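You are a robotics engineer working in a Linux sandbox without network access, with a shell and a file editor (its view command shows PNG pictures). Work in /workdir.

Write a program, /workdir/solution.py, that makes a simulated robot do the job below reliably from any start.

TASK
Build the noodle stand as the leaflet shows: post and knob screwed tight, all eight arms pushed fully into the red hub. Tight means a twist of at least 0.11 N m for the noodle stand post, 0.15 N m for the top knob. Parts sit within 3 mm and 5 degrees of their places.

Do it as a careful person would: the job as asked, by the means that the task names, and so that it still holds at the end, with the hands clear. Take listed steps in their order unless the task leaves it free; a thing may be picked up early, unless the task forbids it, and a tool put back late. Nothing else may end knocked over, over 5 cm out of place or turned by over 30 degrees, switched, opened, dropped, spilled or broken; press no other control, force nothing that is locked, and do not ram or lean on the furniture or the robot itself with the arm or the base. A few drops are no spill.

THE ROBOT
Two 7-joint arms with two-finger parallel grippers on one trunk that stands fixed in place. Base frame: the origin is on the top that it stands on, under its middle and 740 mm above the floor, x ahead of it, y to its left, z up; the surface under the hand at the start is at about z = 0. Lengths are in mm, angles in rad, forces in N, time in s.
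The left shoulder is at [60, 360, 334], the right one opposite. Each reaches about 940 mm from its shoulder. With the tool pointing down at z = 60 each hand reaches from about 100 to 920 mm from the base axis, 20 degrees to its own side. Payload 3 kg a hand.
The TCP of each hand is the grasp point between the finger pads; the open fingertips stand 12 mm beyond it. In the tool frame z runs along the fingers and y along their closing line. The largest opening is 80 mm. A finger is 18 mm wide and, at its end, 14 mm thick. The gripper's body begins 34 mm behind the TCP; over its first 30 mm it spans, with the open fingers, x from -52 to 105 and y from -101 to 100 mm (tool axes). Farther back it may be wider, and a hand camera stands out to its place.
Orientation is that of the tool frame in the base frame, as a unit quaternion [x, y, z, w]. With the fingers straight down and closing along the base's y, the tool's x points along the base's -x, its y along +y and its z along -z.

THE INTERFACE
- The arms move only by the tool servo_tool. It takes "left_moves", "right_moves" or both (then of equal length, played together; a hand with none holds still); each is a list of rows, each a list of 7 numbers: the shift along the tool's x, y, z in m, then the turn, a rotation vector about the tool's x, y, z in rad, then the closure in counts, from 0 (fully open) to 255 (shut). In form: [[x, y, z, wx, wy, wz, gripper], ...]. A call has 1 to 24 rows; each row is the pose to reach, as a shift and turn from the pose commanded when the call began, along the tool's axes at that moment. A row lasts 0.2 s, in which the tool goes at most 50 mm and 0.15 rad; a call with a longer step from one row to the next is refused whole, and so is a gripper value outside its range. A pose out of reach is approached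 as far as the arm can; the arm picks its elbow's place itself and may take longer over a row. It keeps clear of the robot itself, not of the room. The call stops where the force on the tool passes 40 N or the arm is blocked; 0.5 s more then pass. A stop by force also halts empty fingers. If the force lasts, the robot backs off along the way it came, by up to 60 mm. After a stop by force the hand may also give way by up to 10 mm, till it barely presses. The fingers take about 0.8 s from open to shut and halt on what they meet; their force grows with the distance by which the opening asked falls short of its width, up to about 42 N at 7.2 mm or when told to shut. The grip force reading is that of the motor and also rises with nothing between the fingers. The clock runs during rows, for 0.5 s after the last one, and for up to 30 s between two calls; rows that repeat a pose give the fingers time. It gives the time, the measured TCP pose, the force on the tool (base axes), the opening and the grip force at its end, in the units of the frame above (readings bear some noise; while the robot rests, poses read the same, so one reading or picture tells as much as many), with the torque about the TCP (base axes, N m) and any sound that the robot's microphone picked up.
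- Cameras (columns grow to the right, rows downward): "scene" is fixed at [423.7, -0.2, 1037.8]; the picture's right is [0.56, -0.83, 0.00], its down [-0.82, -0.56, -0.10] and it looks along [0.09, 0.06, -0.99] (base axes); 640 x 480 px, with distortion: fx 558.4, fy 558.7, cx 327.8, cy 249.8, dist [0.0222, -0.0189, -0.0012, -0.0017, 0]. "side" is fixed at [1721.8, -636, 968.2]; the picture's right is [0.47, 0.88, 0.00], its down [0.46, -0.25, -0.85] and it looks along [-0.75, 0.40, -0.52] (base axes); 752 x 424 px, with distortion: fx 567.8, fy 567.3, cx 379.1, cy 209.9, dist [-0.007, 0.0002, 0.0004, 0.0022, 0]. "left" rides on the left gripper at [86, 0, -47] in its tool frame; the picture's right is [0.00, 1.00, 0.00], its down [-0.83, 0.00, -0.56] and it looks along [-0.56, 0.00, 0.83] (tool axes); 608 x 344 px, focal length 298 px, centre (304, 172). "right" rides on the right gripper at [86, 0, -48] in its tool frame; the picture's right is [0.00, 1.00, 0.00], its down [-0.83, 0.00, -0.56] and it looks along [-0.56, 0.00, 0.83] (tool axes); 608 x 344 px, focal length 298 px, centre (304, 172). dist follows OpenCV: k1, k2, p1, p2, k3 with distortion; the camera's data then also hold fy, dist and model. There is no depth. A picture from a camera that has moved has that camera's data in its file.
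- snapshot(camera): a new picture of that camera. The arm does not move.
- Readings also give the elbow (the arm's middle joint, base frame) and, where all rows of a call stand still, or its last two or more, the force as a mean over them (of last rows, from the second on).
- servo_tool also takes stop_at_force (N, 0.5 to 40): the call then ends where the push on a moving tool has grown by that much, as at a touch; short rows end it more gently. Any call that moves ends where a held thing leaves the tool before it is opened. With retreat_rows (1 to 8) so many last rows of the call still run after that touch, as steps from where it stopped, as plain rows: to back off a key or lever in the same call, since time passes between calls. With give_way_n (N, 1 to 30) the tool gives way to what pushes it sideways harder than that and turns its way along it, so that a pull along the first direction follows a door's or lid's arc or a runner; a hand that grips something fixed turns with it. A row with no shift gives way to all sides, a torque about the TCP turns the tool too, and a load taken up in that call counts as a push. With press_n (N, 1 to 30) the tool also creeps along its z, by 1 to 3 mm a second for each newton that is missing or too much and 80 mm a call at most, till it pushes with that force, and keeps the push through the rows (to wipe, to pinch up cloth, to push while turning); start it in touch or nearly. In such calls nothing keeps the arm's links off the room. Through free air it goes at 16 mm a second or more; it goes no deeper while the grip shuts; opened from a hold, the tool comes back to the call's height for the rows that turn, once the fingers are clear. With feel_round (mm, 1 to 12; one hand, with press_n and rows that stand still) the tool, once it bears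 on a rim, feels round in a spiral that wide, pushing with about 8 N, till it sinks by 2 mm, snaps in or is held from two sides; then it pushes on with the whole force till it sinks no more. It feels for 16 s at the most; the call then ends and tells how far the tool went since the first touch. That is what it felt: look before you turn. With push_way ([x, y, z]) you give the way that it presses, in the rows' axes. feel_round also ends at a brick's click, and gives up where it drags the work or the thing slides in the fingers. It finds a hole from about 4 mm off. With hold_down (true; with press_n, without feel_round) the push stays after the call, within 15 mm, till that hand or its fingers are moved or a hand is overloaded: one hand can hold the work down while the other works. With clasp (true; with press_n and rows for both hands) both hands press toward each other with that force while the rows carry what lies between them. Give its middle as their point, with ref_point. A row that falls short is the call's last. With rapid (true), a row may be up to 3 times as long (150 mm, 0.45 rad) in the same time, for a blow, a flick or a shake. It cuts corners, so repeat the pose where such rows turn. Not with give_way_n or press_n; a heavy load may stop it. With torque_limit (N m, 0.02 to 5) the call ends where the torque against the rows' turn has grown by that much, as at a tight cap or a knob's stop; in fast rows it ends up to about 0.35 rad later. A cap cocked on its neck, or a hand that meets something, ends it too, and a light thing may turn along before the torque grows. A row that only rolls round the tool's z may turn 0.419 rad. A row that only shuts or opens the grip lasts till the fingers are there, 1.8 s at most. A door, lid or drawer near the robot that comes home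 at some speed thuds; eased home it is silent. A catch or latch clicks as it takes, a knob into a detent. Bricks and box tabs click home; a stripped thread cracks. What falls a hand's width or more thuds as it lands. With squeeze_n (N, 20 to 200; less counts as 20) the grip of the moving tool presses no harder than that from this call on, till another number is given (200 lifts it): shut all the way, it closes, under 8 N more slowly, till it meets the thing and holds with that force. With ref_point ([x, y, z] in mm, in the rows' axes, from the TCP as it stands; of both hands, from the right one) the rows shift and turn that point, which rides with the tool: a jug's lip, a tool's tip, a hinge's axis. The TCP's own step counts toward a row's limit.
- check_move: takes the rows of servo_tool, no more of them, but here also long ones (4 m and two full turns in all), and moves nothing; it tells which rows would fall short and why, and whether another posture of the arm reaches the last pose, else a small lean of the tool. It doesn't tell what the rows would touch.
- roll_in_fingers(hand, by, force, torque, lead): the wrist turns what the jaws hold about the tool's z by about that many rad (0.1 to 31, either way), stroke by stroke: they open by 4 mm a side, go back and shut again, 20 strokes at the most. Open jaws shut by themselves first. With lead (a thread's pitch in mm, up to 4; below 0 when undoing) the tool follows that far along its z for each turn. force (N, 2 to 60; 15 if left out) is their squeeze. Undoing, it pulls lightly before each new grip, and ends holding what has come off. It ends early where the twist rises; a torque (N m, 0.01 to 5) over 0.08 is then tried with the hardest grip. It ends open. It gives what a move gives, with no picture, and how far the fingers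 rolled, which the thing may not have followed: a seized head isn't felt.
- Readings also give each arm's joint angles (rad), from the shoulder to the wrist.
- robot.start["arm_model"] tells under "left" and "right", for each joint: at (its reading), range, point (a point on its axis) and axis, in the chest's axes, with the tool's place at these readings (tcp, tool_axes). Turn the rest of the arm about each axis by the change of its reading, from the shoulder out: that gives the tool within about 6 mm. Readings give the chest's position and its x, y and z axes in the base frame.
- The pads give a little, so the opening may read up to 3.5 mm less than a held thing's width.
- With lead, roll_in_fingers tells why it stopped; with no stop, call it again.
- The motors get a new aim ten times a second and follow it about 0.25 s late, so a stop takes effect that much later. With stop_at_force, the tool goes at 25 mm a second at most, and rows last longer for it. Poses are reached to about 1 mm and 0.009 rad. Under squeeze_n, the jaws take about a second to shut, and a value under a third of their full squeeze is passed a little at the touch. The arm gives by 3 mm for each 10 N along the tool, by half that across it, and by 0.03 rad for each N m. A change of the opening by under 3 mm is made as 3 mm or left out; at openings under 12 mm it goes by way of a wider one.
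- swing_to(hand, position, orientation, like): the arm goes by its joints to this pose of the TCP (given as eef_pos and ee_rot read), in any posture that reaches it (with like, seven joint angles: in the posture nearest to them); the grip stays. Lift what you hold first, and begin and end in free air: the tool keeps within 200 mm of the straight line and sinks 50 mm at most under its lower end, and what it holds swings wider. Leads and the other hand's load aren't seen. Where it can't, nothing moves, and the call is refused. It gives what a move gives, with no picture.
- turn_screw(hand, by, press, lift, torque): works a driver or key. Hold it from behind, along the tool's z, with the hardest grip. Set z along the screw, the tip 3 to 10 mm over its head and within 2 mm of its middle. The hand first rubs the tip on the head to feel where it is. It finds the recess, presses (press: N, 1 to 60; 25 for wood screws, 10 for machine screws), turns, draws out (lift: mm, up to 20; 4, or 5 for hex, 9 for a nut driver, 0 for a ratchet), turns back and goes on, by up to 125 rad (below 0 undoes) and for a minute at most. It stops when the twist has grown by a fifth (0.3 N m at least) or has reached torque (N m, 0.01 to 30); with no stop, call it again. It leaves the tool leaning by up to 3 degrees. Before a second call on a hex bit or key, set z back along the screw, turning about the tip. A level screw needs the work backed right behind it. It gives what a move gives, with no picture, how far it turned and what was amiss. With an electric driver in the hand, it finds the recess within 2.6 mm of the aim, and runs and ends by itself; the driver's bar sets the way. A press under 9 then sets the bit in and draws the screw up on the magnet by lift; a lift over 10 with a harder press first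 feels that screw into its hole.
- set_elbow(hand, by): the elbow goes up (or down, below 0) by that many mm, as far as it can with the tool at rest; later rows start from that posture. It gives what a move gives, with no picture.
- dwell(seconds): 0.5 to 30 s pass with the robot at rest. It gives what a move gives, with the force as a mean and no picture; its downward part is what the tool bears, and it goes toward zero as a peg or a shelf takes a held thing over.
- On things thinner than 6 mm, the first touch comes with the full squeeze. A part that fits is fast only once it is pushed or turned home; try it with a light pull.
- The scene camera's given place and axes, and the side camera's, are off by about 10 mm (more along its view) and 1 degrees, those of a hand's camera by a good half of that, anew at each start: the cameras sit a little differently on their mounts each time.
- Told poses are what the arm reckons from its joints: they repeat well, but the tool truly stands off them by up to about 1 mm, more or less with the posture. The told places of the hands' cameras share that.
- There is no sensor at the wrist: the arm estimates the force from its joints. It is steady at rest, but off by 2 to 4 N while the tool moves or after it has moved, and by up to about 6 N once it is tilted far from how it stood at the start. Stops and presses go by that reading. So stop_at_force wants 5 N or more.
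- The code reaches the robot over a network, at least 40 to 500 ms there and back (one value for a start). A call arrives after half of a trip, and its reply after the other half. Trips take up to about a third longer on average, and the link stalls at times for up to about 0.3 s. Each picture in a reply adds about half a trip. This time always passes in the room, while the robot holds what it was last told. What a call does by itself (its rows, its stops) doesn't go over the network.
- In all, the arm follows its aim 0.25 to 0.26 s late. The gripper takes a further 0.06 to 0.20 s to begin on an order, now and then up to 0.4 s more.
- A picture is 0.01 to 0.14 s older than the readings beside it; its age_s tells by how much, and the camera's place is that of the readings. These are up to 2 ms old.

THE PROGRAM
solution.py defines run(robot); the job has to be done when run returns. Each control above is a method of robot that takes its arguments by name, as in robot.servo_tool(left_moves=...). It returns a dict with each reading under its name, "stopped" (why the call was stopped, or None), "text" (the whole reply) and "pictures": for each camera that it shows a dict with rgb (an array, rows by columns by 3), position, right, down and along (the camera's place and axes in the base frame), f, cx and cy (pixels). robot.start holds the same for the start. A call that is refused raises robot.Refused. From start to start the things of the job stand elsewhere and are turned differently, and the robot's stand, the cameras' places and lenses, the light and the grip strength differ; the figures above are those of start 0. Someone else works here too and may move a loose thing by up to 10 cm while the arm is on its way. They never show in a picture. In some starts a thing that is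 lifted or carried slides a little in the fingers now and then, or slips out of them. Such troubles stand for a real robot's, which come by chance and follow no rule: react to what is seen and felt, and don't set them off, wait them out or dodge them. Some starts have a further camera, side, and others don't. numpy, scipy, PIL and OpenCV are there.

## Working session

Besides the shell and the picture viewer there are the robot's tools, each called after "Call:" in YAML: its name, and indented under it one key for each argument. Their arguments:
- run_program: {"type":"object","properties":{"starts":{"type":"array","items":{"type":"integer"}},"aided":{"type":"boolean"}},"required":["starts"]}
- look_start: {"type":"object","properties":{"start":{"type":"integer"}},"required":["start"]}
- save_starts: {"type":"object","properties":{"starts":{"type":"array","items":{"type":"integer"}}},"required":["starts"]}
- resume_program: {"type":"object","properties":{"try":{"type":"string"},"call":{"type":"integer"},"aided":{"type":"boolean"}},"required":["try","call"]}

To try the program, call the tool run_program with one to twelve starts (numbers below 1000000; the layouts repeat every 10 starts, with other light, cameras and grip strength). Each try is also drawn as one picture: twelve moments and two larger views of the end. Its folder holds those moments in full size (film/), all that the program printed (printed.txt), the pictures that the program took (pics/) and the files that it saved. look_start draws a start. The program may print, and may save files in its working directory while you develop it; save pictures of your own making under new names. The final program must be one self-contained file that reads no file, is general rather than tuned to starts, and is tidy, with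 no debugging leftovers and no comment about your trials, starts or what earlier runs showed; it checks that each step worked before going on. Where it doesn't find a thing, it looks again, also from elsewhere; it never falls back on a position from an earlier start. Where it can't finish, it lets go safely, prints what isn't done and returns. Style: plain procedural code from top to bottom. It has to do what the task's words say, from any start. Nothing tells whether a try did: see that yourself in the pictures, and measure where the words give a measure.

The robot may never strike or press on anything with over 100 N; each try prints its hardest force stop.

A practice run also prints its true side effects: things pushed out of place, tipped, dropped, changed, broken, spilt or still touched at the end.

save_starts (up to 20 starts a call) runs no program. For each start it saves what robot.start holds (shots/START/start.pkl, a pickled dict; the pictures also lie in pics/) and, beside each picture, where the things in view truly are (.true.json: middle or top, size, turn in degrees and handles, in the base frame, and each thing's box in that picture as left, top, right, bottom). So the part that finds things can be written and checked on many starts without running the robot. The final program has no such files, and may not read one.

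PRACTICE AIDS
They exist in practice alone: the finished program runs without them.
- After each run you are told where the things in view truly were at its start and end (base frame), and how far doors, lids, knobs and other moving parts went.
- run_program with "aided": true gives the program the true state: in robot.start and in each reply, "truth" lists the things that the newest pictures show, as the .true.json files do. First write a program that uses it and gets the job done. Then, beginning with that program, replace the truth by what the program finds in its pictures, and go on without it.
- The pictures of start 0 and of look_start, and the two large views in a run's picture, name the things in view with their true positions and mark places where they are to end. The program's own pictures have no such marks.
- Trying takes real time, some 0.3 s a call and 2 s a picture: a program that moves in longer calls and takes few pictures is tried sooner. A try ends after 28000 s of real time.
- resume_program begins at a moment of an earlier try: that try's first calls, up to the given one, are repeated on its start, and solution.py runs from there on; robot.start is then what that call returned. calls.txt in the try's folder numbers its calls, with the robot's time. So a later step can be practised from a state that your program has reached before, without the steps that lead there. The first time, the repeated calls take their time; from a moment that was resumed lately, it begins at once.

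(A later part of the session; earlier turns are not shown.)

```bash
cd /workdir && ls && wc -l src/*.py exp/*.py && cat src/a_base.py src/c_motion.py
```

```text
__pycache__
build.py
c1.py
exp
lg.sh
lib0.py
lib1.py
m1.py
m2.py
m3.py
m4.py
mont.py
off.py
pics
runs
shots
solution.py
src
start0
t1.py
t2.py
t3.py
t4.py
t5.py
t6.py
tab.py
v
vis0.py
x4.npy
  109 src/a_base.py
  236 src/b_vision.py
  244 src/c_motion.py
  138 src/d_pick.py
   79 src/dev.py
  138 src/e_post.py
   24 src/f_arms.py
   35 exp/common.py
   16 exp/e1.py
   24 exp/e2.py
   16 exp/e3.py
   24 exp/e4.py
   23 exp/e5.py
   14 exp/e6.py
   52 exp/e7.py
   28 exp/e8.py
   53 exp/e9.py
 1253 total
"""Builds the noodle stand in the leaflet's order: post, hub, knob, a cross of four arms, the other four.

Lengths are in mm and angles in rad. A pose is a place p and a matrix R whose columns are its axes.
A part is a pose with a kind; its z axis points to the stud (post), the head (knob) or the tenon (arm).
"""
import math
from types import SimpleNamespace

import cv2
import numpy as np
from scipy.ndimage import gaussian_filter1d, map_coordinates
from scipy.spatial.transform import Rotation

UP = np.array([0.0, 0.0, 1.0])
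HANDS = ("left", "right")
OTHER = {"left": "right", "right": "left"}
SIDE = {"left": 1, "right": -1}
DEG = math.pi / 180

# Measures of the parts.
BOSS_TOP, FOOT_STUD_TOP = 26.0, 40.0
POST_HALF, POST_STUD = 80.0, 40.0
HUB_HALF, HUB_FACE = 13.0, 29.0
KNOB_HALF = 19.0
ARM_HALF, TENON = 84.0, 18.0
POST_TOP = BOSS_TOP + 2 * POST_HALF
HUB_TOP = POST_TOP + 2 * HUB_HALF
PITCH = 1.25

# Measures of the hand.
CAMERA_IN_TOOL = np.array([86.0, 0.0, -47.0])
CAMERA_LEAN = 34.2 * DEG
PALM = 34.0
CLEAR_Z = 320.0
SHOULDER = {hand: np.array([60.0, 360.0 * SIDE[hand], 334.0]) for hand in HANDS}
STILL = (0, 0, 0, 0, 0, 0)

# The robot, its last readings and what has been found out about it and about the table.
bot = SimpleNamespace()


class Setback(Exception):
    """A step did not work out and may be tried again."""


# ---------------------------------------------------------------- geometry

def unit(v):
    return np.asarray(v, float) / np.linalg.norm(v)


def wrap(angle, period=2 * math.pi):
    return (angle + period / 2) % period - period / 2


def toward(azimuth):
    return np.array([math.cos(azimuth), math.sin(azimuth), 0.0])


def azimuth_of(v):
    return math.atan2(v[1], v[0])


def flat(v):
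    return np.array([v[0], v[1], 0.0])


def turn_by(rotvec):
    return Rotation.from_rotvec(rotvec).as_matrix()


def turn_of(R):
    return Rotation.from_matrix(R).as_rotvec()


def turn_between(a, b):
    """The shortest rotation vector that takes the unit vector a to b."""
    axis = np.cross(a, b)
    sine = np.linalg.norm(axis)
    return axis * math.atan2(sine, a @ b) / max(sine, 1e-9)


def axes(z, x):
    """Axes with the given z, and x as near to the given one as may be."""
    z = unit(z)
    x = unit(x - z * (x @ z))
    return np.column_stack([x, np.cross(z, x), z])


def pointing_down(azimuth):
    """The tool's axes with the fingers down and the camera's side toward the azimuth."""
    return axes(-UP, toward(azimuth))


def make_part(kind, p, R):
    return SimpleNamespace(kind=kind, p=np.array(p, float), R=R, score=0.0)


def point_on(part, height):
    return part.p + part.R[:, 2] * height


def in_frame(part, p, R):
    return make_part(part.kind, R.T @ (part.p - p), R.T @ part.R)


def from_frame(part, p, R):
    return make_part(part.kind, p + R @ part.p, R @ part.R)


# ---------------------------------------------------------------- moving

def note_pose(hand):
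    R = Rotation.from_quat(bot.reading[hand + "_ee_rot"]).as_matrix()
    bot.told[hand] = np.array(bot.reading[hand + "_eef_pos"]), R


def pose(hand):
    p, R = bot.told[hand]
    return p + bot.shift[hand], R


def aim(hand):
    """The pose last commanded, from which the next rows count."""
    p, R = bot.aim[hand]
    return p + bot.shift[hand], R


def opening(hand):
    return bot.reading[hand + "_gripper_width"]


def play(hand, rows, **options):
    """Runs rows of shifts (mm) and turns along the tool's axes and tells why they stopped, if they did.

    The commanded pose is not told. It is reckoned from the rows and drawn toward the readings, which scatter.
    """
    p, R = bot.aim[hand]
    p, R = p + R @ rows[-1][:3], R @ turn_by(rows[-1][3:])
    moves = [[float(v) for v in (*np.divide(row[:3], 1000), *row[3:])] + [bot.closure[hand]] for row in rows]
    bot.reading = bot.robot.servo_tool(**{hand + "_moves": moves}, **options)
    note_pose(hand)
    shift, turn = bot.told[hand][0] - p, turn_of(R.T @ bot.told[hand][1])
    lost = bot.reading["stopped"] or "press_n" in options or np.linalg.norm(shift) + 100 * np.linalg.norm(turn) > 4
    gain = 1.0 if lost else 0.3 if np.any(rows[-1]) else 0.0
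    bot.aim[hand] = p + gain * shift, R @ turn_by(gain * turn)
    return bot.reading["stopped"]


def set_opening(hand, width):
    """Takes effect with the hand's next rows."""
    bot.closure[hand] = round(255 * (1 - min(width, 80) / 80))


def grip(hand, width):
    set_opening(hand, width)
    play(hand, [STILL])


def outward(hand, p):
    """The azimuth from the hand's shoulder to a place."""
    return azimuth_of(p - SHOULDER[hand])


def shoulder_distance(hand, p):
    return np.linalg.norm(flat(p - SHOULDER[hand]))


def wrist_middle(hand, p):
    """The azimuth of the camera's side at which the wrist can roll equally far both ways."""
    return outward(hand, p) + 135 * DEG * SIDE[hand]


def lean_and_roll(hand, p, R):
    lean = turn_between(-UP, R[:, 2])
    middle = wrist_middle(hand, p)
    return lean, middle + wrap(azimuth_of((turn_by(-lean) @ R)[:, 0]) - middle)


def roll_left(hand, way):
    """How far the wrist can still roll clockwise (way 1) or back (way -1)."""
    low, high = bot.robot.start["arm_model"][hand]["range"][6]
    angle = bot.reading[hand + "_joint angles"][6]
    return (angle - low if way * SIDE[hand] > 0 else high - angle) - 0.2


def travel(hand, p, R, step=45, **options):
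    """Moves in a line, rolling the way that the wrist can, and tells why it stopped, if it did."""
    for _ in range(5):
        p0, R0 = aim(hand)
        (lean0, roll0), (lean1, roll1) = lean_and_roll(hand, p0, R0), lean_and_roll(hand, p, R)
        turn = np.linalg.norm(lean1 - lean0) + abs(roll1 - roll0)
        count = max(1, math.ceil(np.linalg.norm(p - p0) / step), math.ceil(turn / 0.125))
        rows = []
        for share in np.arange(1, min(count, 24) + 1) / count:
            turned = turn_by(lean0 + (lean1 - lean0) * share) @ pointing_down(roll0 + (roll1 - roll0) * share)
            rows.append((*(R0.T @ (p - p0) * share), *turn_of(R0.T @ turned)))
        stopped = play(hand, rows, **options)
        if stopped or count <= 24:
            break
    return stopped


def miss_of(hand, p, R):
    """How far the tool is from a pose, with a turn counted at 100 mm from the TCP."""
    p0, R0 = pose(hand)
    return np.linalg.norm(p - p0) + 100 * np.linalg.norm(turn_of(R0.T @ R))


def move(hand, p, R=None, within=8.0, step=45):
    R = aim(hand)[1] if R is None else R
    for _ in range(2):
        stopped = travel(hand, p, R, step)
        if stopped:
            raise Setback(f"the {hand} hand was stopped: {stopped}")
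        if miss_of(hand, p, R) < within:
            return
    raise Setback(f"the {hand} hand does not reach {np.round(p)}")


def swing(hand, p, R):
    """Goes by the joints, which takes out the twist that the arm gathers in straight moves."""
    roll = lean_and_roll(hand, p, R)[1] - wrist_middle(hand, p)
    reach = (shoulder_distance(hand, p) - 420) / 380
    like = [-SIDE[hand] * outward(hand, p), reach - 0.25, 0, 2.35 - 1.3 * reach, 0, 1.1, SIDE[hand] * roll - 0.785]
    told = p - bot.shift[hand]
    try:
        bot.reading = bot.robot.swing_to(hand=hand, position=told.tolist(), like=like,
                                         orientation=Rotation.from_matrix(R).as_quat().tolist())
    except bot.robot.Refused:
        dbg("swing refused", hand, p, str(sys.exc_info()[1]))
        move(hand, p, R, within=25)
        return
    note_pose(hand)
    bot.aim[hand] = bot.told[hand]
    if miss_of(hand, p, R) > 25:
        raise Setback(f"the {hand} hand does not reach {np.round(p)}")


def rise(hand, z):
    p = aim(hand)[0]
    if p[2] < z - 3:
        move(hand, flat(p) + z * UP, within=25)


def go_over(hand, p, R, z=CLEAR_Z):
    """Moves to a pose by way of a height at which nothing stands."""
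    rise(hand, z)
    swing(hand, flat(p) + max(z, p[2]) * UP, R)
    if p[2] < z:
        move(hand, p, R)


def park(hand):
    place = np.array([430.0, 560.0 * SIDE[hand], CLEAR_Z])
    if np.linalg.norm(pose(hand)[0] - place) > 20:
        go_over(hand, place, pointing_down(SIDE[hand] * 90 * DEG))


def tool_pose_for(held, p, R):
    """The tool's pose that puts a held part at the given pose."""
    turned = R @ held.R.T
    return p - turned @ held.p, turned


# ---------------------------------------------------------------- looking

def finger_hulls(hand, view):
    p, R = pose(hand)
    inner = opening(hand) / 2 + 0.5
    finger = np.array([(x, y, z) for x in (-1, 1) for y, z in ((0, 12), (14, 12), (0, -20), (24, -20))], float)
    finger = finger * (10, 1, 1) + (0, inner, 0)
    return [hull_of(project(view, (finger * (1, side, 1)) @ R.T + p)) for side in (-1, 1)]


def look(hand):
    view = make_view(bot.robot.snapshot(camera=hand)["pictures"][hand])
    bot.told[hand] = tool_pose_for(bot.camera[hand], view.p, view.R)
    view.p += bot.shift[hand]
    view = remounted(view, bot.mount[hand])
    view.hidden = finger_hulls(hand, view)
    return view


def look_from(hand, p, R):
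    """A view from the pose, or from as near to it as the arm gets."""
    if miss_of(hand, p, R) > 8 and travel(hand, p, R):
        raise Setback(f"the {hand} hand was stopped: {bot.reading['stopped']}")
    return look(hand)


def look_pose(point, azimuth, elevation, distance):
    """The tool's pose whose camera faces the point from that azimuth, elevation and distance."""
    def downward(angle):
        return -toward(azimuth) * math.cos(angle) - UP * math.sin(angle)

    R = axes(downward(elevation + CAMERA_LEAN), toward(azimuth))
    return point - downward(elevation) * distance - R @ CAMERA_IN_TOOL, R


def own_side(hand):
    """The azimuth from the foot to the hand's board."""
    return bot.front + SIDE[hand] * 90 * DEG


def mount_and_foot(views, foot):
    """Fits the camera's place on the hand, and the foot's on the table, to all views at once."""
    stiffness = np.diag(1 / np.array([10, 10, 10, 0.02, 0.02, 0.02, 30, 30, 2.0]) ** 2)
    moved = np.zeros(9)
    for reach in (30, 24, 18, 12, 9, 6, 4, 3, 2, 2, 2):
        normal, pull = stiffness.copy(), -stiffness @ moved
        for view in views:
            view = remounted(view, moved[:6])
            points, miss, slope, clear, _ = find_edges(make_part("foot", foot.p + moved[6:], foot.R), view, reach)
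            J = np.hstack([-slope @ view.R, -np.cross(points - view.p, slope) @ view.R, slope])
            weighted = J.T * edge_weights(miss, clear, reach)
            normal += weighted @ J
            pull += weighted @ miss
        moved += np.linalg.solve(normal, pull)
    foot = make_part("foot", foot.p + moved[6:], foot.R)
    foot.score = min(match(foot, remounted(view, moved[:6]))[0] for view in views)
    return moved[:6], foot


def calibrate(hand, foot):
    """Finds how the hand's camera truly sits, from views all round the foot; gives the foot's place."""
    bot.mount[hand], views = np.zeros(6), []
    for turn, elevation, distance, aside in ((0, 58, 270, 0), (70, 66, 260, 60), (0, 76, 230, -50),
                                             (-25, 34, 220, 50), (-80, 62, 240, -60), (-50, 56, 170, 0)):
        azimuth = own_side(hand) + SIDE[hand] * turn * DEG
        p, R = look_pose(foot.p + 10 * UP + aside * toward(azimuth + 90 * DEG), azimuth, elevation * DEG, distance)
        if not views:
            go_over(hand, p, R)
        views.append(look_from(hand, p, R))
        if len(views) == 1:
            foot = nearest(detect("foot", views, 0.4), foot.p, 200)
            foot = make_part("foot", on_level(views[0], project(views[0], foot.p[None]), 0)[0], foot.R)
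    bot.mount[hand], foot = mount_and_foot(views, foot)
    dbg("calibrate", hand, bot.mount[hand][:3], bot.mount[hand][3:] / DEG, foot)
    if foot.score < 0.6:
        raise Setback("the views of the foot do not agree")
    return foot


def nearest(parts, p, within):
    parts = [part for part in parts if np.linalg.norm(flat(part.p - p)) < within]
    if not parts:
        raise Setback(f"nothing like the part is seen near {np.round(p[:2])}")
    return min(parts, key=lambda part: np.linalg.norm(flat(part.p - p)))


def room_view():
    return make_view(bot.robot.snapshot(camera="scene")["pictures"]["scene"])
```

```bash
cd /workdir && cat src/b_vision.py
```

```text
# ---------------------------------------------------------------- seeing

def rings(*profile, count=48, start=0.0):
    """Corner points of a convex body of revolution, from (height, radius) pairs."""
    angle = start + np.arange(count) * 2 * math.pi / count
    return np.vstack([np.column_stack([r * np.cos(angle), r * np.sin(angle), np.full(count, float(h))])
                      for h, r in profile])


HUB_CORNER = HUB_FACE / math.cos(math.pi / 8)
SHAPES = {
    "foot": [rings((3, 83), (4.5, 85), (13.6, 85), (18, 80), (21, 60), count=96)],
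    "post": [rings((-80, 11.5), (-78.5, 13), (78.7, 13), (80, 11.7))],
    "hub": [rings((-13, HUB_CORNER), (13, HUB_CORNER), count=8, start=math.pi / 8)],
    "knob": [rings((-19, 11), (-3, 11)), rings((-3, 11), (0, 14.5), (2, 16), (10, 16), (13, 15.2), (19, 8.5))],
    "arm": [rings((-84, 3.5), (-80, 6), (66, 6), count=24), rings((66, 4), (82.5, 4), (84, 2.7), count=24)],
}
SHAPES["stand"] = SHAPES["foot"] + [SHAPES["post"][0] + (BOSS_TOP + POST_HALF) * UP]
# Least and greatest length and width of a part's patch, laid on the table.
PATCH_SIZES = {"foot": (145, 215, 140, 195), "post": (135, 200, 19, 42), "hub": (46, 100, 26, 80),
               "knob": (24, 70, 22, 46), "arm": (130, 200, 6, 19)}


def make_view(picture):
    """A picture with its colours measured against the grey of the table, and its camera."""
    rgb = picture["rgb"].astype(np.float32)
    some = cv2.blur(rgb, (5, 5))[::4, ::4].reshape(-1, 3) + 1e-3
    red, green, blue = some.T
    grey = (green > 90) & (green < 225) & (abs(red / green - 0.98) < 0.11) & (abs(blue / green - 0.94) < 0.13)
    if grey.sum() > 200:
        rgb *= 180 / np.median(some[grey], axis=0)
    red, green, blue = cv2.split(rgb)
    R = np.column_stack([picture["right"], picture["down"], picture["along"]])
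    return SimpleNamespace(p=np.array(picture["position"], float), R=turn_by(turn_of(R)), f=picture["f"],
                           centre=np.array([picture["cx"], picture["cy"]]) - 0.5, rgb=rgb, hidden=[],
                           wood=green - blue + 0.15 * (red - green), red=red - 1.25 * green + 0.25 * blue)


def remounted(view, mount):
    """The view with its camera shifted (mount[:3]) and turned (mount[3:]) along its own axes."""
    return SimpleNamespace(**{**vars(view), "p": view.p + view.R @ mount[:3], "R": view.R @ turn_by(mount[3:])})


def project(view, points):
    local = (points - view.p) @ view.R
    return local[..., :2] / np.maximum(local[..., 2:], 5.0) * view.f + view.centre


def on_level(view, pixels, z):
    rays = np.column_stack([(pixels - view.centre) / view.f, np.ones(len(pixels))]) @ view.R.T
    return view.p + rays * ((z - view.p[2]) / np.minimum(rays[:, 2:], -1e-3))


def sample(image, pixels):
    return map_coordinates(image, [pixels[..., 1], pixels[..., 0]], order=1, mode="nearest")


def hull_of(pixels):
    """The convex hull of pixels: its corners' numbers, its corners and its sides' outward normals."""
    index = cv2.convexHull(pixels.astype(np.float32), returnPoints=False)[:, 0]
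    corners = pixels[index]
    sides = np.roll(corners, -1, axis=0) - corners
    normals = np.column_stack([sides[:, 1], -sides[:, 0]]) / (np.linalg.norm(sides, axis=1, keepdims=True) + 1e-9)
    return index, corners, normals


def outside(pixels, hull, margin):
    _, corners, normals = hull
    return (pixels @ normals.T - np.sum(corners * normals, axis=1)).max(axis=1) > margin


def hulls_of(part, view):
    return [hull_of(project(view, piece @ part.R.T + part.p)) for piece in SHAPES[part.kind]]


def outline(part, view):
    """Points on the part's outline that the view should show, their normals, and what share they are of it."""
    hulls = hulls_of(part, view)
    points, normals, total = [], [], 0
    for piece, hull in zip(SHAPES[part.kind], hulls):
        index, corners, normal = hull
        lengths = np.linalg.norm(np.roll(corners, -1, axis=0) - corners, axis=1)
        ends = np.cumsum(lengths)
        along = np.arange(0.5, ends[-1], max(2.5, ends[-1] / 600))
        side = np.searchsorted(ends, along)
        share = (1 - (ends[side] - along) / lengths[side])[:, None]
        world = piece[index] @ part.R.T + part.p
        depth = np.maximum((world - view.p) @ view.R[:, 2], 5.0)[:, None]
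        a, b = (1 - share) / depth[side], share / np.roll(depth, -1, axis=0)[side]
        point = (a * world[side] + b * np.roll(world, -1, axis=0)[side]) / (a + b)
        pixels = project(view, point)
        keep = np.ones(len(point), bool)
        for other in hulls:
            if other is not hull:
                keep &= outside(pixels, other, 1.0)
        total += keep.sum()
        keep &= np.all((pixels > 3) & (pixels < np.array(view.wood.shape[::-1]) - 4), axis=1)
        for other in view.hidden:
            keep &= outside(pixels, other, 3.0)
        points.append(point[keep])
        normals.append(normal[side][keep])
    points = np.vstack(points)
    return points, np.vstack(normals), len(points) / max(total, 1)


def find_edges(part, view, reach):
    """Seeks the part's edge across its outline, up to reach pixels away.

    Gives the outline's points, the pixels by which the edge lies farther out, how that changes
    when a point moves, how clear each edge is (0 to 1) and the share of the outline in view.
    """
    points, normals, shown = outline(part, view)
    steps = np.arange(-reach - 1.5, reach + 1.51, 0.25)
    lines = project(view, points)[:, None] + normals[:, None] * steps[None, :, None]
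    colour = view.red if part.kind == "hub" else view.wood
    fall = -4 * gaussian_filter1d(sample(colour, lines), 3, axis=1, order=1)
    peaks = (fall[:, 1:-1] >= fall[:, :-2]) & (fall[:, 1:-1] > fall[:, 2:])
    merit = np.where(peaks, fall[:, 1:-1] * np.exp(-(steps[1:-1] / reach) ** 2), -1.0)
    row, best = np.arange(len(points)), merit.argmax(axis=1) + 1
    before, top, after = fall[row, best - 1], fall[row, best], fall[row, best + 1]
    miss = steps[best] + 0.125 * np.clip((before - after) / np.minimum(before - 2 * top + after, -1e-6), -1, 1)
    clear = np.clip((top - 1.5) / 3.5, 0, 1) * (merit[row, best - 1] > 0)
    local = (points - view.p) @ view.R
    inward = -np.sum(normals * local[:, :2], axis=1) / local[:, 2]
    slope = (np.column_stack([normals, inward]) * view.f / local[:, 2:]) @ view.R.T
    return points, miss, slope, clear, shown


def edge_weights(miss, clear, reach):
    return clear / (1 + (miss / max(0.4, reach / 3)) ** 2)


def match(part, view):
    """The share of the part's visible outline that lies on an edge, and the share that is visible."""
    _, miss, _, clear, shown = find_edges(part, view, 2.5)
    return (float(np.mean(clear * np.exp(-(miss / 1.2) ** 2))) if len(miss) > 8 else 0.0), shown


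def fit(part, views, shift=(15, 15, 15), turn=(0.2, 0.2, 0.2), reaches=(9, 6, 4, 3, 2, 2)):
    """Moves the part till its outline lies on the edges in all views.

    shift and turn tell how far off the given pose may be, along and about the base's axes.
    """
    stiffness = np.diag(4 / (np.concatenate([shift, turn]) + 1e-5) ** 2)
    moved, fitted = np.zeros(6), make_part(part.kind, part.p, part.R)
    for reach in reaches:
        normal, pull = stiffness.copy(), -stiffness @ moved
        for view in views:
            points, miss, slope, clear, _ = find_edges(fitted, view, reach)
            J = np.hstack([slope, np.cross(points - fitted.p, slope)])
            weighted = J.T * edge_weights(miss, clear, reach)
            normal += weighted @ J
            pull += weighted @ miss
        moved += np.linalg.solve(normal, pull)
        fitted = make_part(part.kind, part.p + moved[:3], turn_by(moved[3:]) @ part.R)
    fitted.score = min(match(fitted, view)[0] for view in views)
    return fitted


LEVEL = (0, 0, 0.3)


def patches(view, kind):
    """Middles and long directions of the patches that have about the part's colour and size."""
    colour = cv2.GaussianBlur(view.red if kind == "hub" else view.wood, (0, 0), 0.7)
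    shortest, longest, narrowest, widest = PATCH_SIZES[kind]
    found = []
    for level in (36, 48) if kind == "hub" else (29, 23, 36, 44):
        mask = colour > level
        if kind == "hub":
            mask &= view.wood < 0.45 * view.red
        for contour in cv2.findContours(mask.astype(np.uint8), cv2.RETR_LIST, cv2.CHAIN_APPROX_NONE)[0]:
            if len(contour) < 20:
                continue
            rim = on_level(view, contour[:, 0].astype(float), 24.0)[:, :2].astype(np.float32)
            (x, y), (length, width), angle = cv2.minAreaRect(rim)
            if length < width:
                length, width, angle = width, length, angle + 90
            middle = np.array([x, y, 0.0])
            if (shortest < length < longest and narrowest < width < widest
                    and cv2.contourArea(rim) > 0.55 * length * width
                    and all(np.linalg.norm(middle - other) > 8 for other, _ in found)):
                found.append((middle, angle * DEG))
    return found


def brass_is_at_bottom(post, view):
    """Brass is far less blue than wood."""
    facing = axes(post.R[:, 2], view.p - post.p)
    band = np.array([(13 * math.cos(a), 13 * math.sin(a), h) for a in np.linspace(-0.9, 0.9, 9) for h in (69, 73, 77)])
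    blueness = []
    for end in (-1, 1):
        pixels = project(view, (band * (1, 1, end)) @ facing.T + post.p)
        blueness.append(np.median(sample(view.rgb[..., 2], pixels) / (sample(view.rgb[..., 1], pixels) + 1)))
    return blueness[0] < blueness[1]


def best_pose(kind, middle, direction, views):
    """Tries the ways in which a part may rest on the patch of the first view and gives the one that fits best."""
    def at(z):
        return on_level(views[0], project(views[0], middle + 24 * UP)[None], z)[0]

    def lying(azimuth):
        return axes(toward(azimuth), UP)

    if kind == "foot":
        guesses = [(make_part(kind, at(11) - 11 * UP, np.eye(3)), (0, 0, 0))]
    elif kind in ("arm", "post"):
        guesses = [(make_part(kind, at(24), lying(direction + a)), (0.05, 0.05, 0.1)) for a in (0, math.pi)]
    elif kind == "hub":
        guesses = [(make_part(kind, at(20), axes(UP, toward(a * DEG))), LEVEL) for a in (0, 15, 30)]
        guesses += [(make_part(kind, at(33), lying(direction + a * DEG)), LEVEL) for a in range(0, 180, 30)]
    else:
        guesses = [(make_part(kind, at(24), axes(z, toward(0))), (0, 0, 0)) for z in (UP, -UP)]
        guesses += [(make_part(kind, at(20), lying(a * DEG)), (0.1, 0.1, 0.3)) for a in range(0, 360, 45)]
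    fits = []
    for guess, turn in guesses:
        first = fit(guess, views[:1], (15, 15, 3), turn, (12, 8, 5, 3))
        fits.append(fit(first, views, (20, 20, 20), turn, (12, 9, 6, 4, 3, 2, 2)))
    part = max(fits, key=lambda one: one.score)
    if kind == "post" and not brass_is_at_bottom(part, views[0]):
        part.R = part.R * (1, -1, -1)
    return part


def detect(kind, views, least_score=0.55):
    """All parts of a kind that rest on the table or on low things and show in all views."""
    found = []
    for middle, direction in patches(views[0], kind):
        part = best_pose(kind, middle, direction, views)
        if part.score > least_score and -25 < part.p[2] < 70:
            found.append(part)
    found.sort(key=lambda part: -part.score)
    return [part for n, part in enumerate(found) if all(np.linalg.norm(part.p - q.p) > 9 for q in found[:n])]
```

```bash
cd /workdir && cat src/d_pick.py src/e_post.py src/f_arms.py
```

```text
# ---------------------------------------------------------------- finding and taking parts

def survey():
    """Finds the foot and the way the boards face, and sets both hands' cameras right."""
    for hand in HANDS:
        park(hand)
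    view = room_view()
    feet = detect("foot", [view])
    if not feet:
        raise Setback("the foot is not seen")
    arms = detect("arm", [view])
    bot.front = wrap(np.angle(sum(np.exp(2j * azimuth_of(arm.R[:, 2])) for arm in arms)) / 2 + 90 * DEG, math.pi)
    bot.foot = make_part("foot", on_level(view, project(view, feet[0].p[None]), 0)[0], np.eye(3))
    bot.room_shift = -bot.foot.p
    for hand in ("left", "right"):
        bot.shift[hand] = np.zeros(3)
        foot = calibrate(hand, bot.foot)
        agreed = hand == "right" and np.linalg.norm(foot.p - bot.foot.p) < 6
        bot.foot.p = bot.foot.p if agreed else flat(foot.p)
        bot.shift[hand] = bot.foot.p - foot.p
        if hand == "left":
            park(hand)
    bot.room_shift += bot.foot.p
    bot.hints = {}
    note_hints(view)
    dbg("survey", bot.front / DEG, bot.foot, bot.shift, bot.room_shift)


def note_hints(view):
    """Notes where the room's camera shows things like the parts, those in the open first."""
    for kind in ("post", "hub", "knob", "arm"):
        parts = detect(kind, [view], 0.45)
        for part in parts:
            part.p = on_level(view, project(view, part.p[None]), 24)[0] + bot.room_shift
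        bot.hints[kind] = sorted(parts, key=lambda part: (bot.foot.p - part.p) @ toward(bot.front) > 200)


def hand_for(p):
    return "left" if (p - bot.foot.p) @ toward(own_side("left")) > 0 else "right"


def is_lying(part):
    return abs(part.R[2, 2]) < 0.7


def cramp(hand, p):
    """How far the tool has to lean toward the shoulder at a place that lies too near it."""
    return max(0.0, 320 - shoulder_distance(hand, p)) / 3.8 * DEG


def grip_pose(hand, part):
    """The tool's pose that takes the part from above, and the opening for it."""
    axis = part.R[:, 2]
    if part.kind in ("arm", "post"):
        along, width = (-36, 28) if part.kind == "arm" else (0, 46)
        if part.kind == "arm" and cramp(hand, point_on(part, along)) > 0:
            along = 45
        p, R = point_on(part, along), axes(axis * axis[2] - UP, -axis)
        p[2] = max(p[2], 13.5 if p[2] < (10.5 if part.kind == "arm" else 17.5) else 22.5)
    else:
        side = outward(hand, part.p) + math.pi if cramp(hand, part.p) > 0 else bot.front
        if part.kind == "hub":
            p, width = part.p + 3 * UP, 76
            side += wrap(azimuth_of(part.R[:, 0]) - side, 45 * DEG)
        else:
            p, width = part.p + 7 * UP, 54
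        R = pointing_down(side)
    lean = cramp(hand, p) * np.sign(-R[:, 0] @ toward(outward(hand, p)))
    return p, R @ turn_by((0, lean, 0)), width


def refit(part, views):
    turn = (0.1, 0.1, 0.1) if is_lying(part) else LEVEL if part.kind == "hub" else (0, 0, 0)
    return fit(part, views, (8, 8, 8), turn, (9, 6, 4, 3, 2, 2))


def confirm(hand, hint):
    """Looks at a place from two sides, from a safe height, and gives the part that is there."""
    views = []
    middle = outward(hand, hint.p) + SIDE[hand] * (45 if shoulder_distance(hand, hint.p) < 520 else 135) * DEG
    for turn in (-30 * DEG, 30 * DEG):
        p, R = look_pose(hint.p, middle + turn, 58 * DEG, 360)
        if not views:
            go_over(hand, p, R)
        views.append(look_from(hand, p, R))
    parts = detect(hint.kind, views) or detect(hint.kind, views[::-1])
    dbg("confirm", hint, parts)
    return nearest(parts, hint.p, 160), views


def take(hand, part, views):
    """Comes down on a part, checking its place on the way, grips it and gives its pose in the tool's axes."""
    for height in (120, 45):
        p, R, width = grip_pose(hand, part)
        set_opening(hand, width)
        if height > 100:
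            go_over(hand, p + height * UP, R)
        move(hand, p + height * UP, R)
        views = views[-2:] + [look(hand)]
        part = refit(part, views)
        dbg("take", height, part)
        if part.score < 0.5:
            raise Setback(f"the {part.kind} is no longer where it was")
    p, R, width = grip_pose(hand, part)
    move(hand, p + 24 * UP, R)
    if travel(hand, p, R, stop_at_force=7) and pose(hand)[0][2] > p[2] + 5:
        raise Setback(f"something lies in the way beside the {part.kind}")
    move(hand, pose(hand)[0] + UP if bot.reading["stopped"] else p, R)
    grip(hand, 0)
    check_grip(hand, part.kind)
    held = in_frame(part, *pose(hand))
    held.p[1] -= point_on(held, (0 - held.p) @ held.R[:, 2])[1]
    if part.kind == "arm":
        held.p[1], held.R = 0.0, axes(held.R[:, 2] * (1, 0, 1), held.R[:, 0])
    return held


GRIP_WIDTHS = {"post": (22, 28), "hub": (54, 60), "knob": (18, 34), "arm": (7.5, 13.5)}


def check_grip(hand, kind):
    least, most = GRIP_WIDTHS[kind]
    if not least < opening(hand) < most:
        raise Setback(f"the {hand} hand does not hold the {kind}")


def see_held(hand, held):
    """Measures how a part now lies in the fingers: it may have slid along the pads or tipped between them."""
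    check_grip(hand, held.kind)
    view = look(hand)
    p, R = pose(hand)
    view.p, view.R = R.T @ (view.p - p), R.T @ view.R
    seen = fit(held, [view], (4, 1, 4), (0.02, 0.1, 0.02), (14, 10, 7, 5, 3, 2, 2))
    dbg("held", held, "->", seen)
    if seen.score < 0.4:
        raise Setback(f"the {held.kind} is not seen in the {hand} hand")
    return seen

# ---------------------------------------------------------------- post, hub and knob

def upright(held, R):
    """The axes that a held part takes when the tool is leaned from R just enough to stand it upright."""
    return turn_by(turn_between(R @ held.R[:, 2], UP)) @ R @ held.R


def hand_over_post(giver, held):
    """Stands the post upright in the air and takes it by its top with the other hand."""
    taker = OTHER[giver]
    middle = bot.foot.p + 30 * toward(own_side(giver)) + 190 * UP
    level = axes(toward(own_side(taker)), -UP)
    rise(giver, 150)
    move(giver, *tool_pose_for(held, middle, upright(held, level)))
    held = see_held(giver, held)
    move(giver, *tool_pose_for(held, middle, upright(held, level)))
    post = from_frame(held, *pose(giver))
    R = pointing_down(own_side(taker))
    set_opening(taker, 50)
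    go_over(taker, point_on(post, POST_HALF + POST_STUD + 30), R, 340)
    dbg("post by giver", post)
    post = fit(post, [look(taker)], (3, 3, 3), (0.03, 0.03, 0))
    dbg("post by taker", post)
    truth("post")
    if post.score < 0.4:
        raise Setback("the post is not seen between the hands")
    R = axes(-post.R[:, 2], R[:, 0])
    top = point_on(post, POST_HALF + POST_STUD - PALM)
    move(taker, top + 8 * post.R[:, 2], R)
    travel(taker, top - 4 * post.R[:, 2], R, step=1.5, stop_at_force=5)
    grip(taker, 0)
    check_grip(taker, "post")
    taken = in_frame(post, *pose(taker))
    taken.p[2] = POST_HALF + POST_STUD - PALM
    grip(giver, 60)
    p, R = pose(giver)
    move(giver, p - 90 * R[:, 2])
    park(giver)
    return taken


def turn_about(hand, point, angle, step, **options):
    """Turns the tool clockwise about the vertical through a point and tells why it stopped, if it did."""
    p, R = aim(hand)
    count = math.ceil(abs(angle) / step - 1e-6)
    turns = [-UP * angle * (n + 1) / count for n in range(count)]
    return play(hand, [(*(R.T @ (turn_by(turn) - np.eye(3)) @ (p - point)), *(R.T @ turn)) for turn in turns], **options)


# Offsets at which a hole is sought, the nearest first.
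SEARCH = [(0.0, 0.0)] * 2 + [(radius * math.cos(a), radius * math.sin(a)) for radius, count in ((1.2, 6), (2.4, 10))
                             for a in (np.arange(count) + 0.5) * 2 * math.pi / count]


def see_below(hand, base, held, shift=4.0):
    """Measures the part that a held one is to go onto."""
    view = look(hand)
    view.hidden += hulls_of(from_frame(held, *pose(hand)), view)
    seen = fit(base, [view], (shift, shift, 0.5), LEVEL if base.kind == "hub" else (0, 0, 0), (14, 9, 6, 4, 3, 2, 2))
    dbg("below", seen)
    if seen.score < 0.5:
        raise Setback(f"the {base.kind} is not seen under the {held.kind}")
    return seen


def lower_onto(hand, held, half, base, stud_top):
    """Slides a held part, whose bottom lies half below its middle, a little way over the base's stud."""
    R = pointing_down(own_side(hand) if held.kind == "hub" else wrist_middle(hand, base.p) + 140 * DEG)

    def over(height, offset=(0, 0)):
        p = flat(base.p + R[:, :2] @ offset) + (stud_top + half + height) * UP
        return tool_pose_for(held, p, upright(held, R))

    go_over(hand, *over(25), z=over(25)[0][2])
    base = see_below(hand, base, held, 10)
    for offset in SEARCH:
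        held = see_held(hand, held)
        move(hand, *over(8, offset))
        base = see_below(hand, base, held)
        move(hand, *over(2.5, offset))
        play(hand, [STILL] * 12, press_n=6)
        bottom = point_on(from_frame(held, *pose(hand)), -half)
        dbg("peck", offset, bottom - flat(base.p))
        if bottom[2] < stud_top - 3.2:
            bot.foot.p = flat(base.p)
            return held
        rise(hand, over(14)[0][2])
    raise Setback(f"the {held.kind} does not go over the stud")


def level_tool(hand):
    return pointing_down(azimuth_of(aim(hand)[1][:, 0]))


def roll(hand, angle, step, **options):
    count = min(24, math.ceil(abs(angle) / step))
    return play(hand, [(0, 0, 0, 0, 0, angle * (n + 1) / count) for n in range(count)], **options)


def let_go_of_twist(hand):
    """Opens the fingers and gives the twist that they bore; the arm rests, so its reading's error drops out."""
    twist = bot.reading[hand + "_wrist_torque"][2]
    grip(hand, opening(hand) + 12)
    return twist - bot.reading[hand + "_wrist_torque"][2]


def grip_again(hand, kind, z, back):
    """Rolls the open hand back, clear of the stand's top, and grips it anew at the height z."""
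    move(hand, bot.foot.p + (z + 4) * UP, level_tool(hand))
    roll(hand, -min(back, roll_left(hand, -1)), 0.35)
    move(hand, bot.foot.p + z * UP, level_tool(hand))
    grip(hand, 0)
    check_grip(hand, kind)


def screw_home(hand, held):
    """Turns a part that sits on its stud till it bears a tight thread's twist, and leaves the hand open round it."""
    start = pose(hand)[0][2]
    for _ in range(2):
        turn_about(hand, from_frame(held, *aim(hand)).p, min(2.8, roll_left(hand, 1)), 0.14, press_n=6)
    dbg("first stroke sank", start - pose(hand)[0][2])
    bot.foot.p = flat(from_frame(held, *pose(hand)).p)
    z, twist = pose(hand)[0][2] + 1.5, let_go_of_twist(hand)
    for _ in range(18):
        near = twist > 0.08
        grip_again(hand, held.kind, z, 1.2 if near else 6)
        stopped = near or roll(hand, roll_left(hand, 1) - 0.3, 0.2, press_n=9, torque_limit=0.4)
        if stopped:
            roll(hand, 0.2, 0.02, press_n=13)
        bot.foot.p = flat(pose(hand)[0])
        z = max(z - 1.0, pose(hand)[0][2] + 0.5)
        twist = let_go_of_twist(hand)
        dbg("twist", twist)
        look(hand); truth("foot", held.kind)
        if twist > 0.21:
            return
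    raise Setback(f"the {held.kind} does not get tight")

# ---------------------------------------------------------------- arms

KNOB_HEAD = 237.0


def see_hub(hand, hub, shift=4.0, view=None):
    """Measures the hub under the knob."""
    view = view or look(hand)
    knob = make_part("knob", hub.p + (HUB_HALF + KNOB_HALF) * UP, np.eye(3))
    view = SimpleNamespace(**{**vars(view), "hidden": view.hidden + hulls_of(knob, view)})
    guesses = [make_part("hub", hub.p, turn_by(turn * DEG * UP) @ hub.R) for turn in (0, 15, -15)]
    seen = max((fit(guess, [view], (shift, shift, 0.5), LEVEL, (14, 9, 6, 4, 3, 2, 2)) for guess in guesses),
               key=lambda one: one.score)
    seen.R = turn_by(UP * 45 * DEG * round(wrap(azimuth_of(hub.R[:, 0]) - azimuth_of(seen.R[:, 0])) / (45 * DEG))) @ seen.R
    dbg("hub", seen)
    if seen.score < 0.4:
        raise Setback("the hub is not seen on the stand")
    return seen


def leaning_on(azimuth):
    """The tool's axes when it comes down toward the azimuth at 45 degrees with the camera on top."""
    return axes(toward(azimuth) - UP, UP)
```

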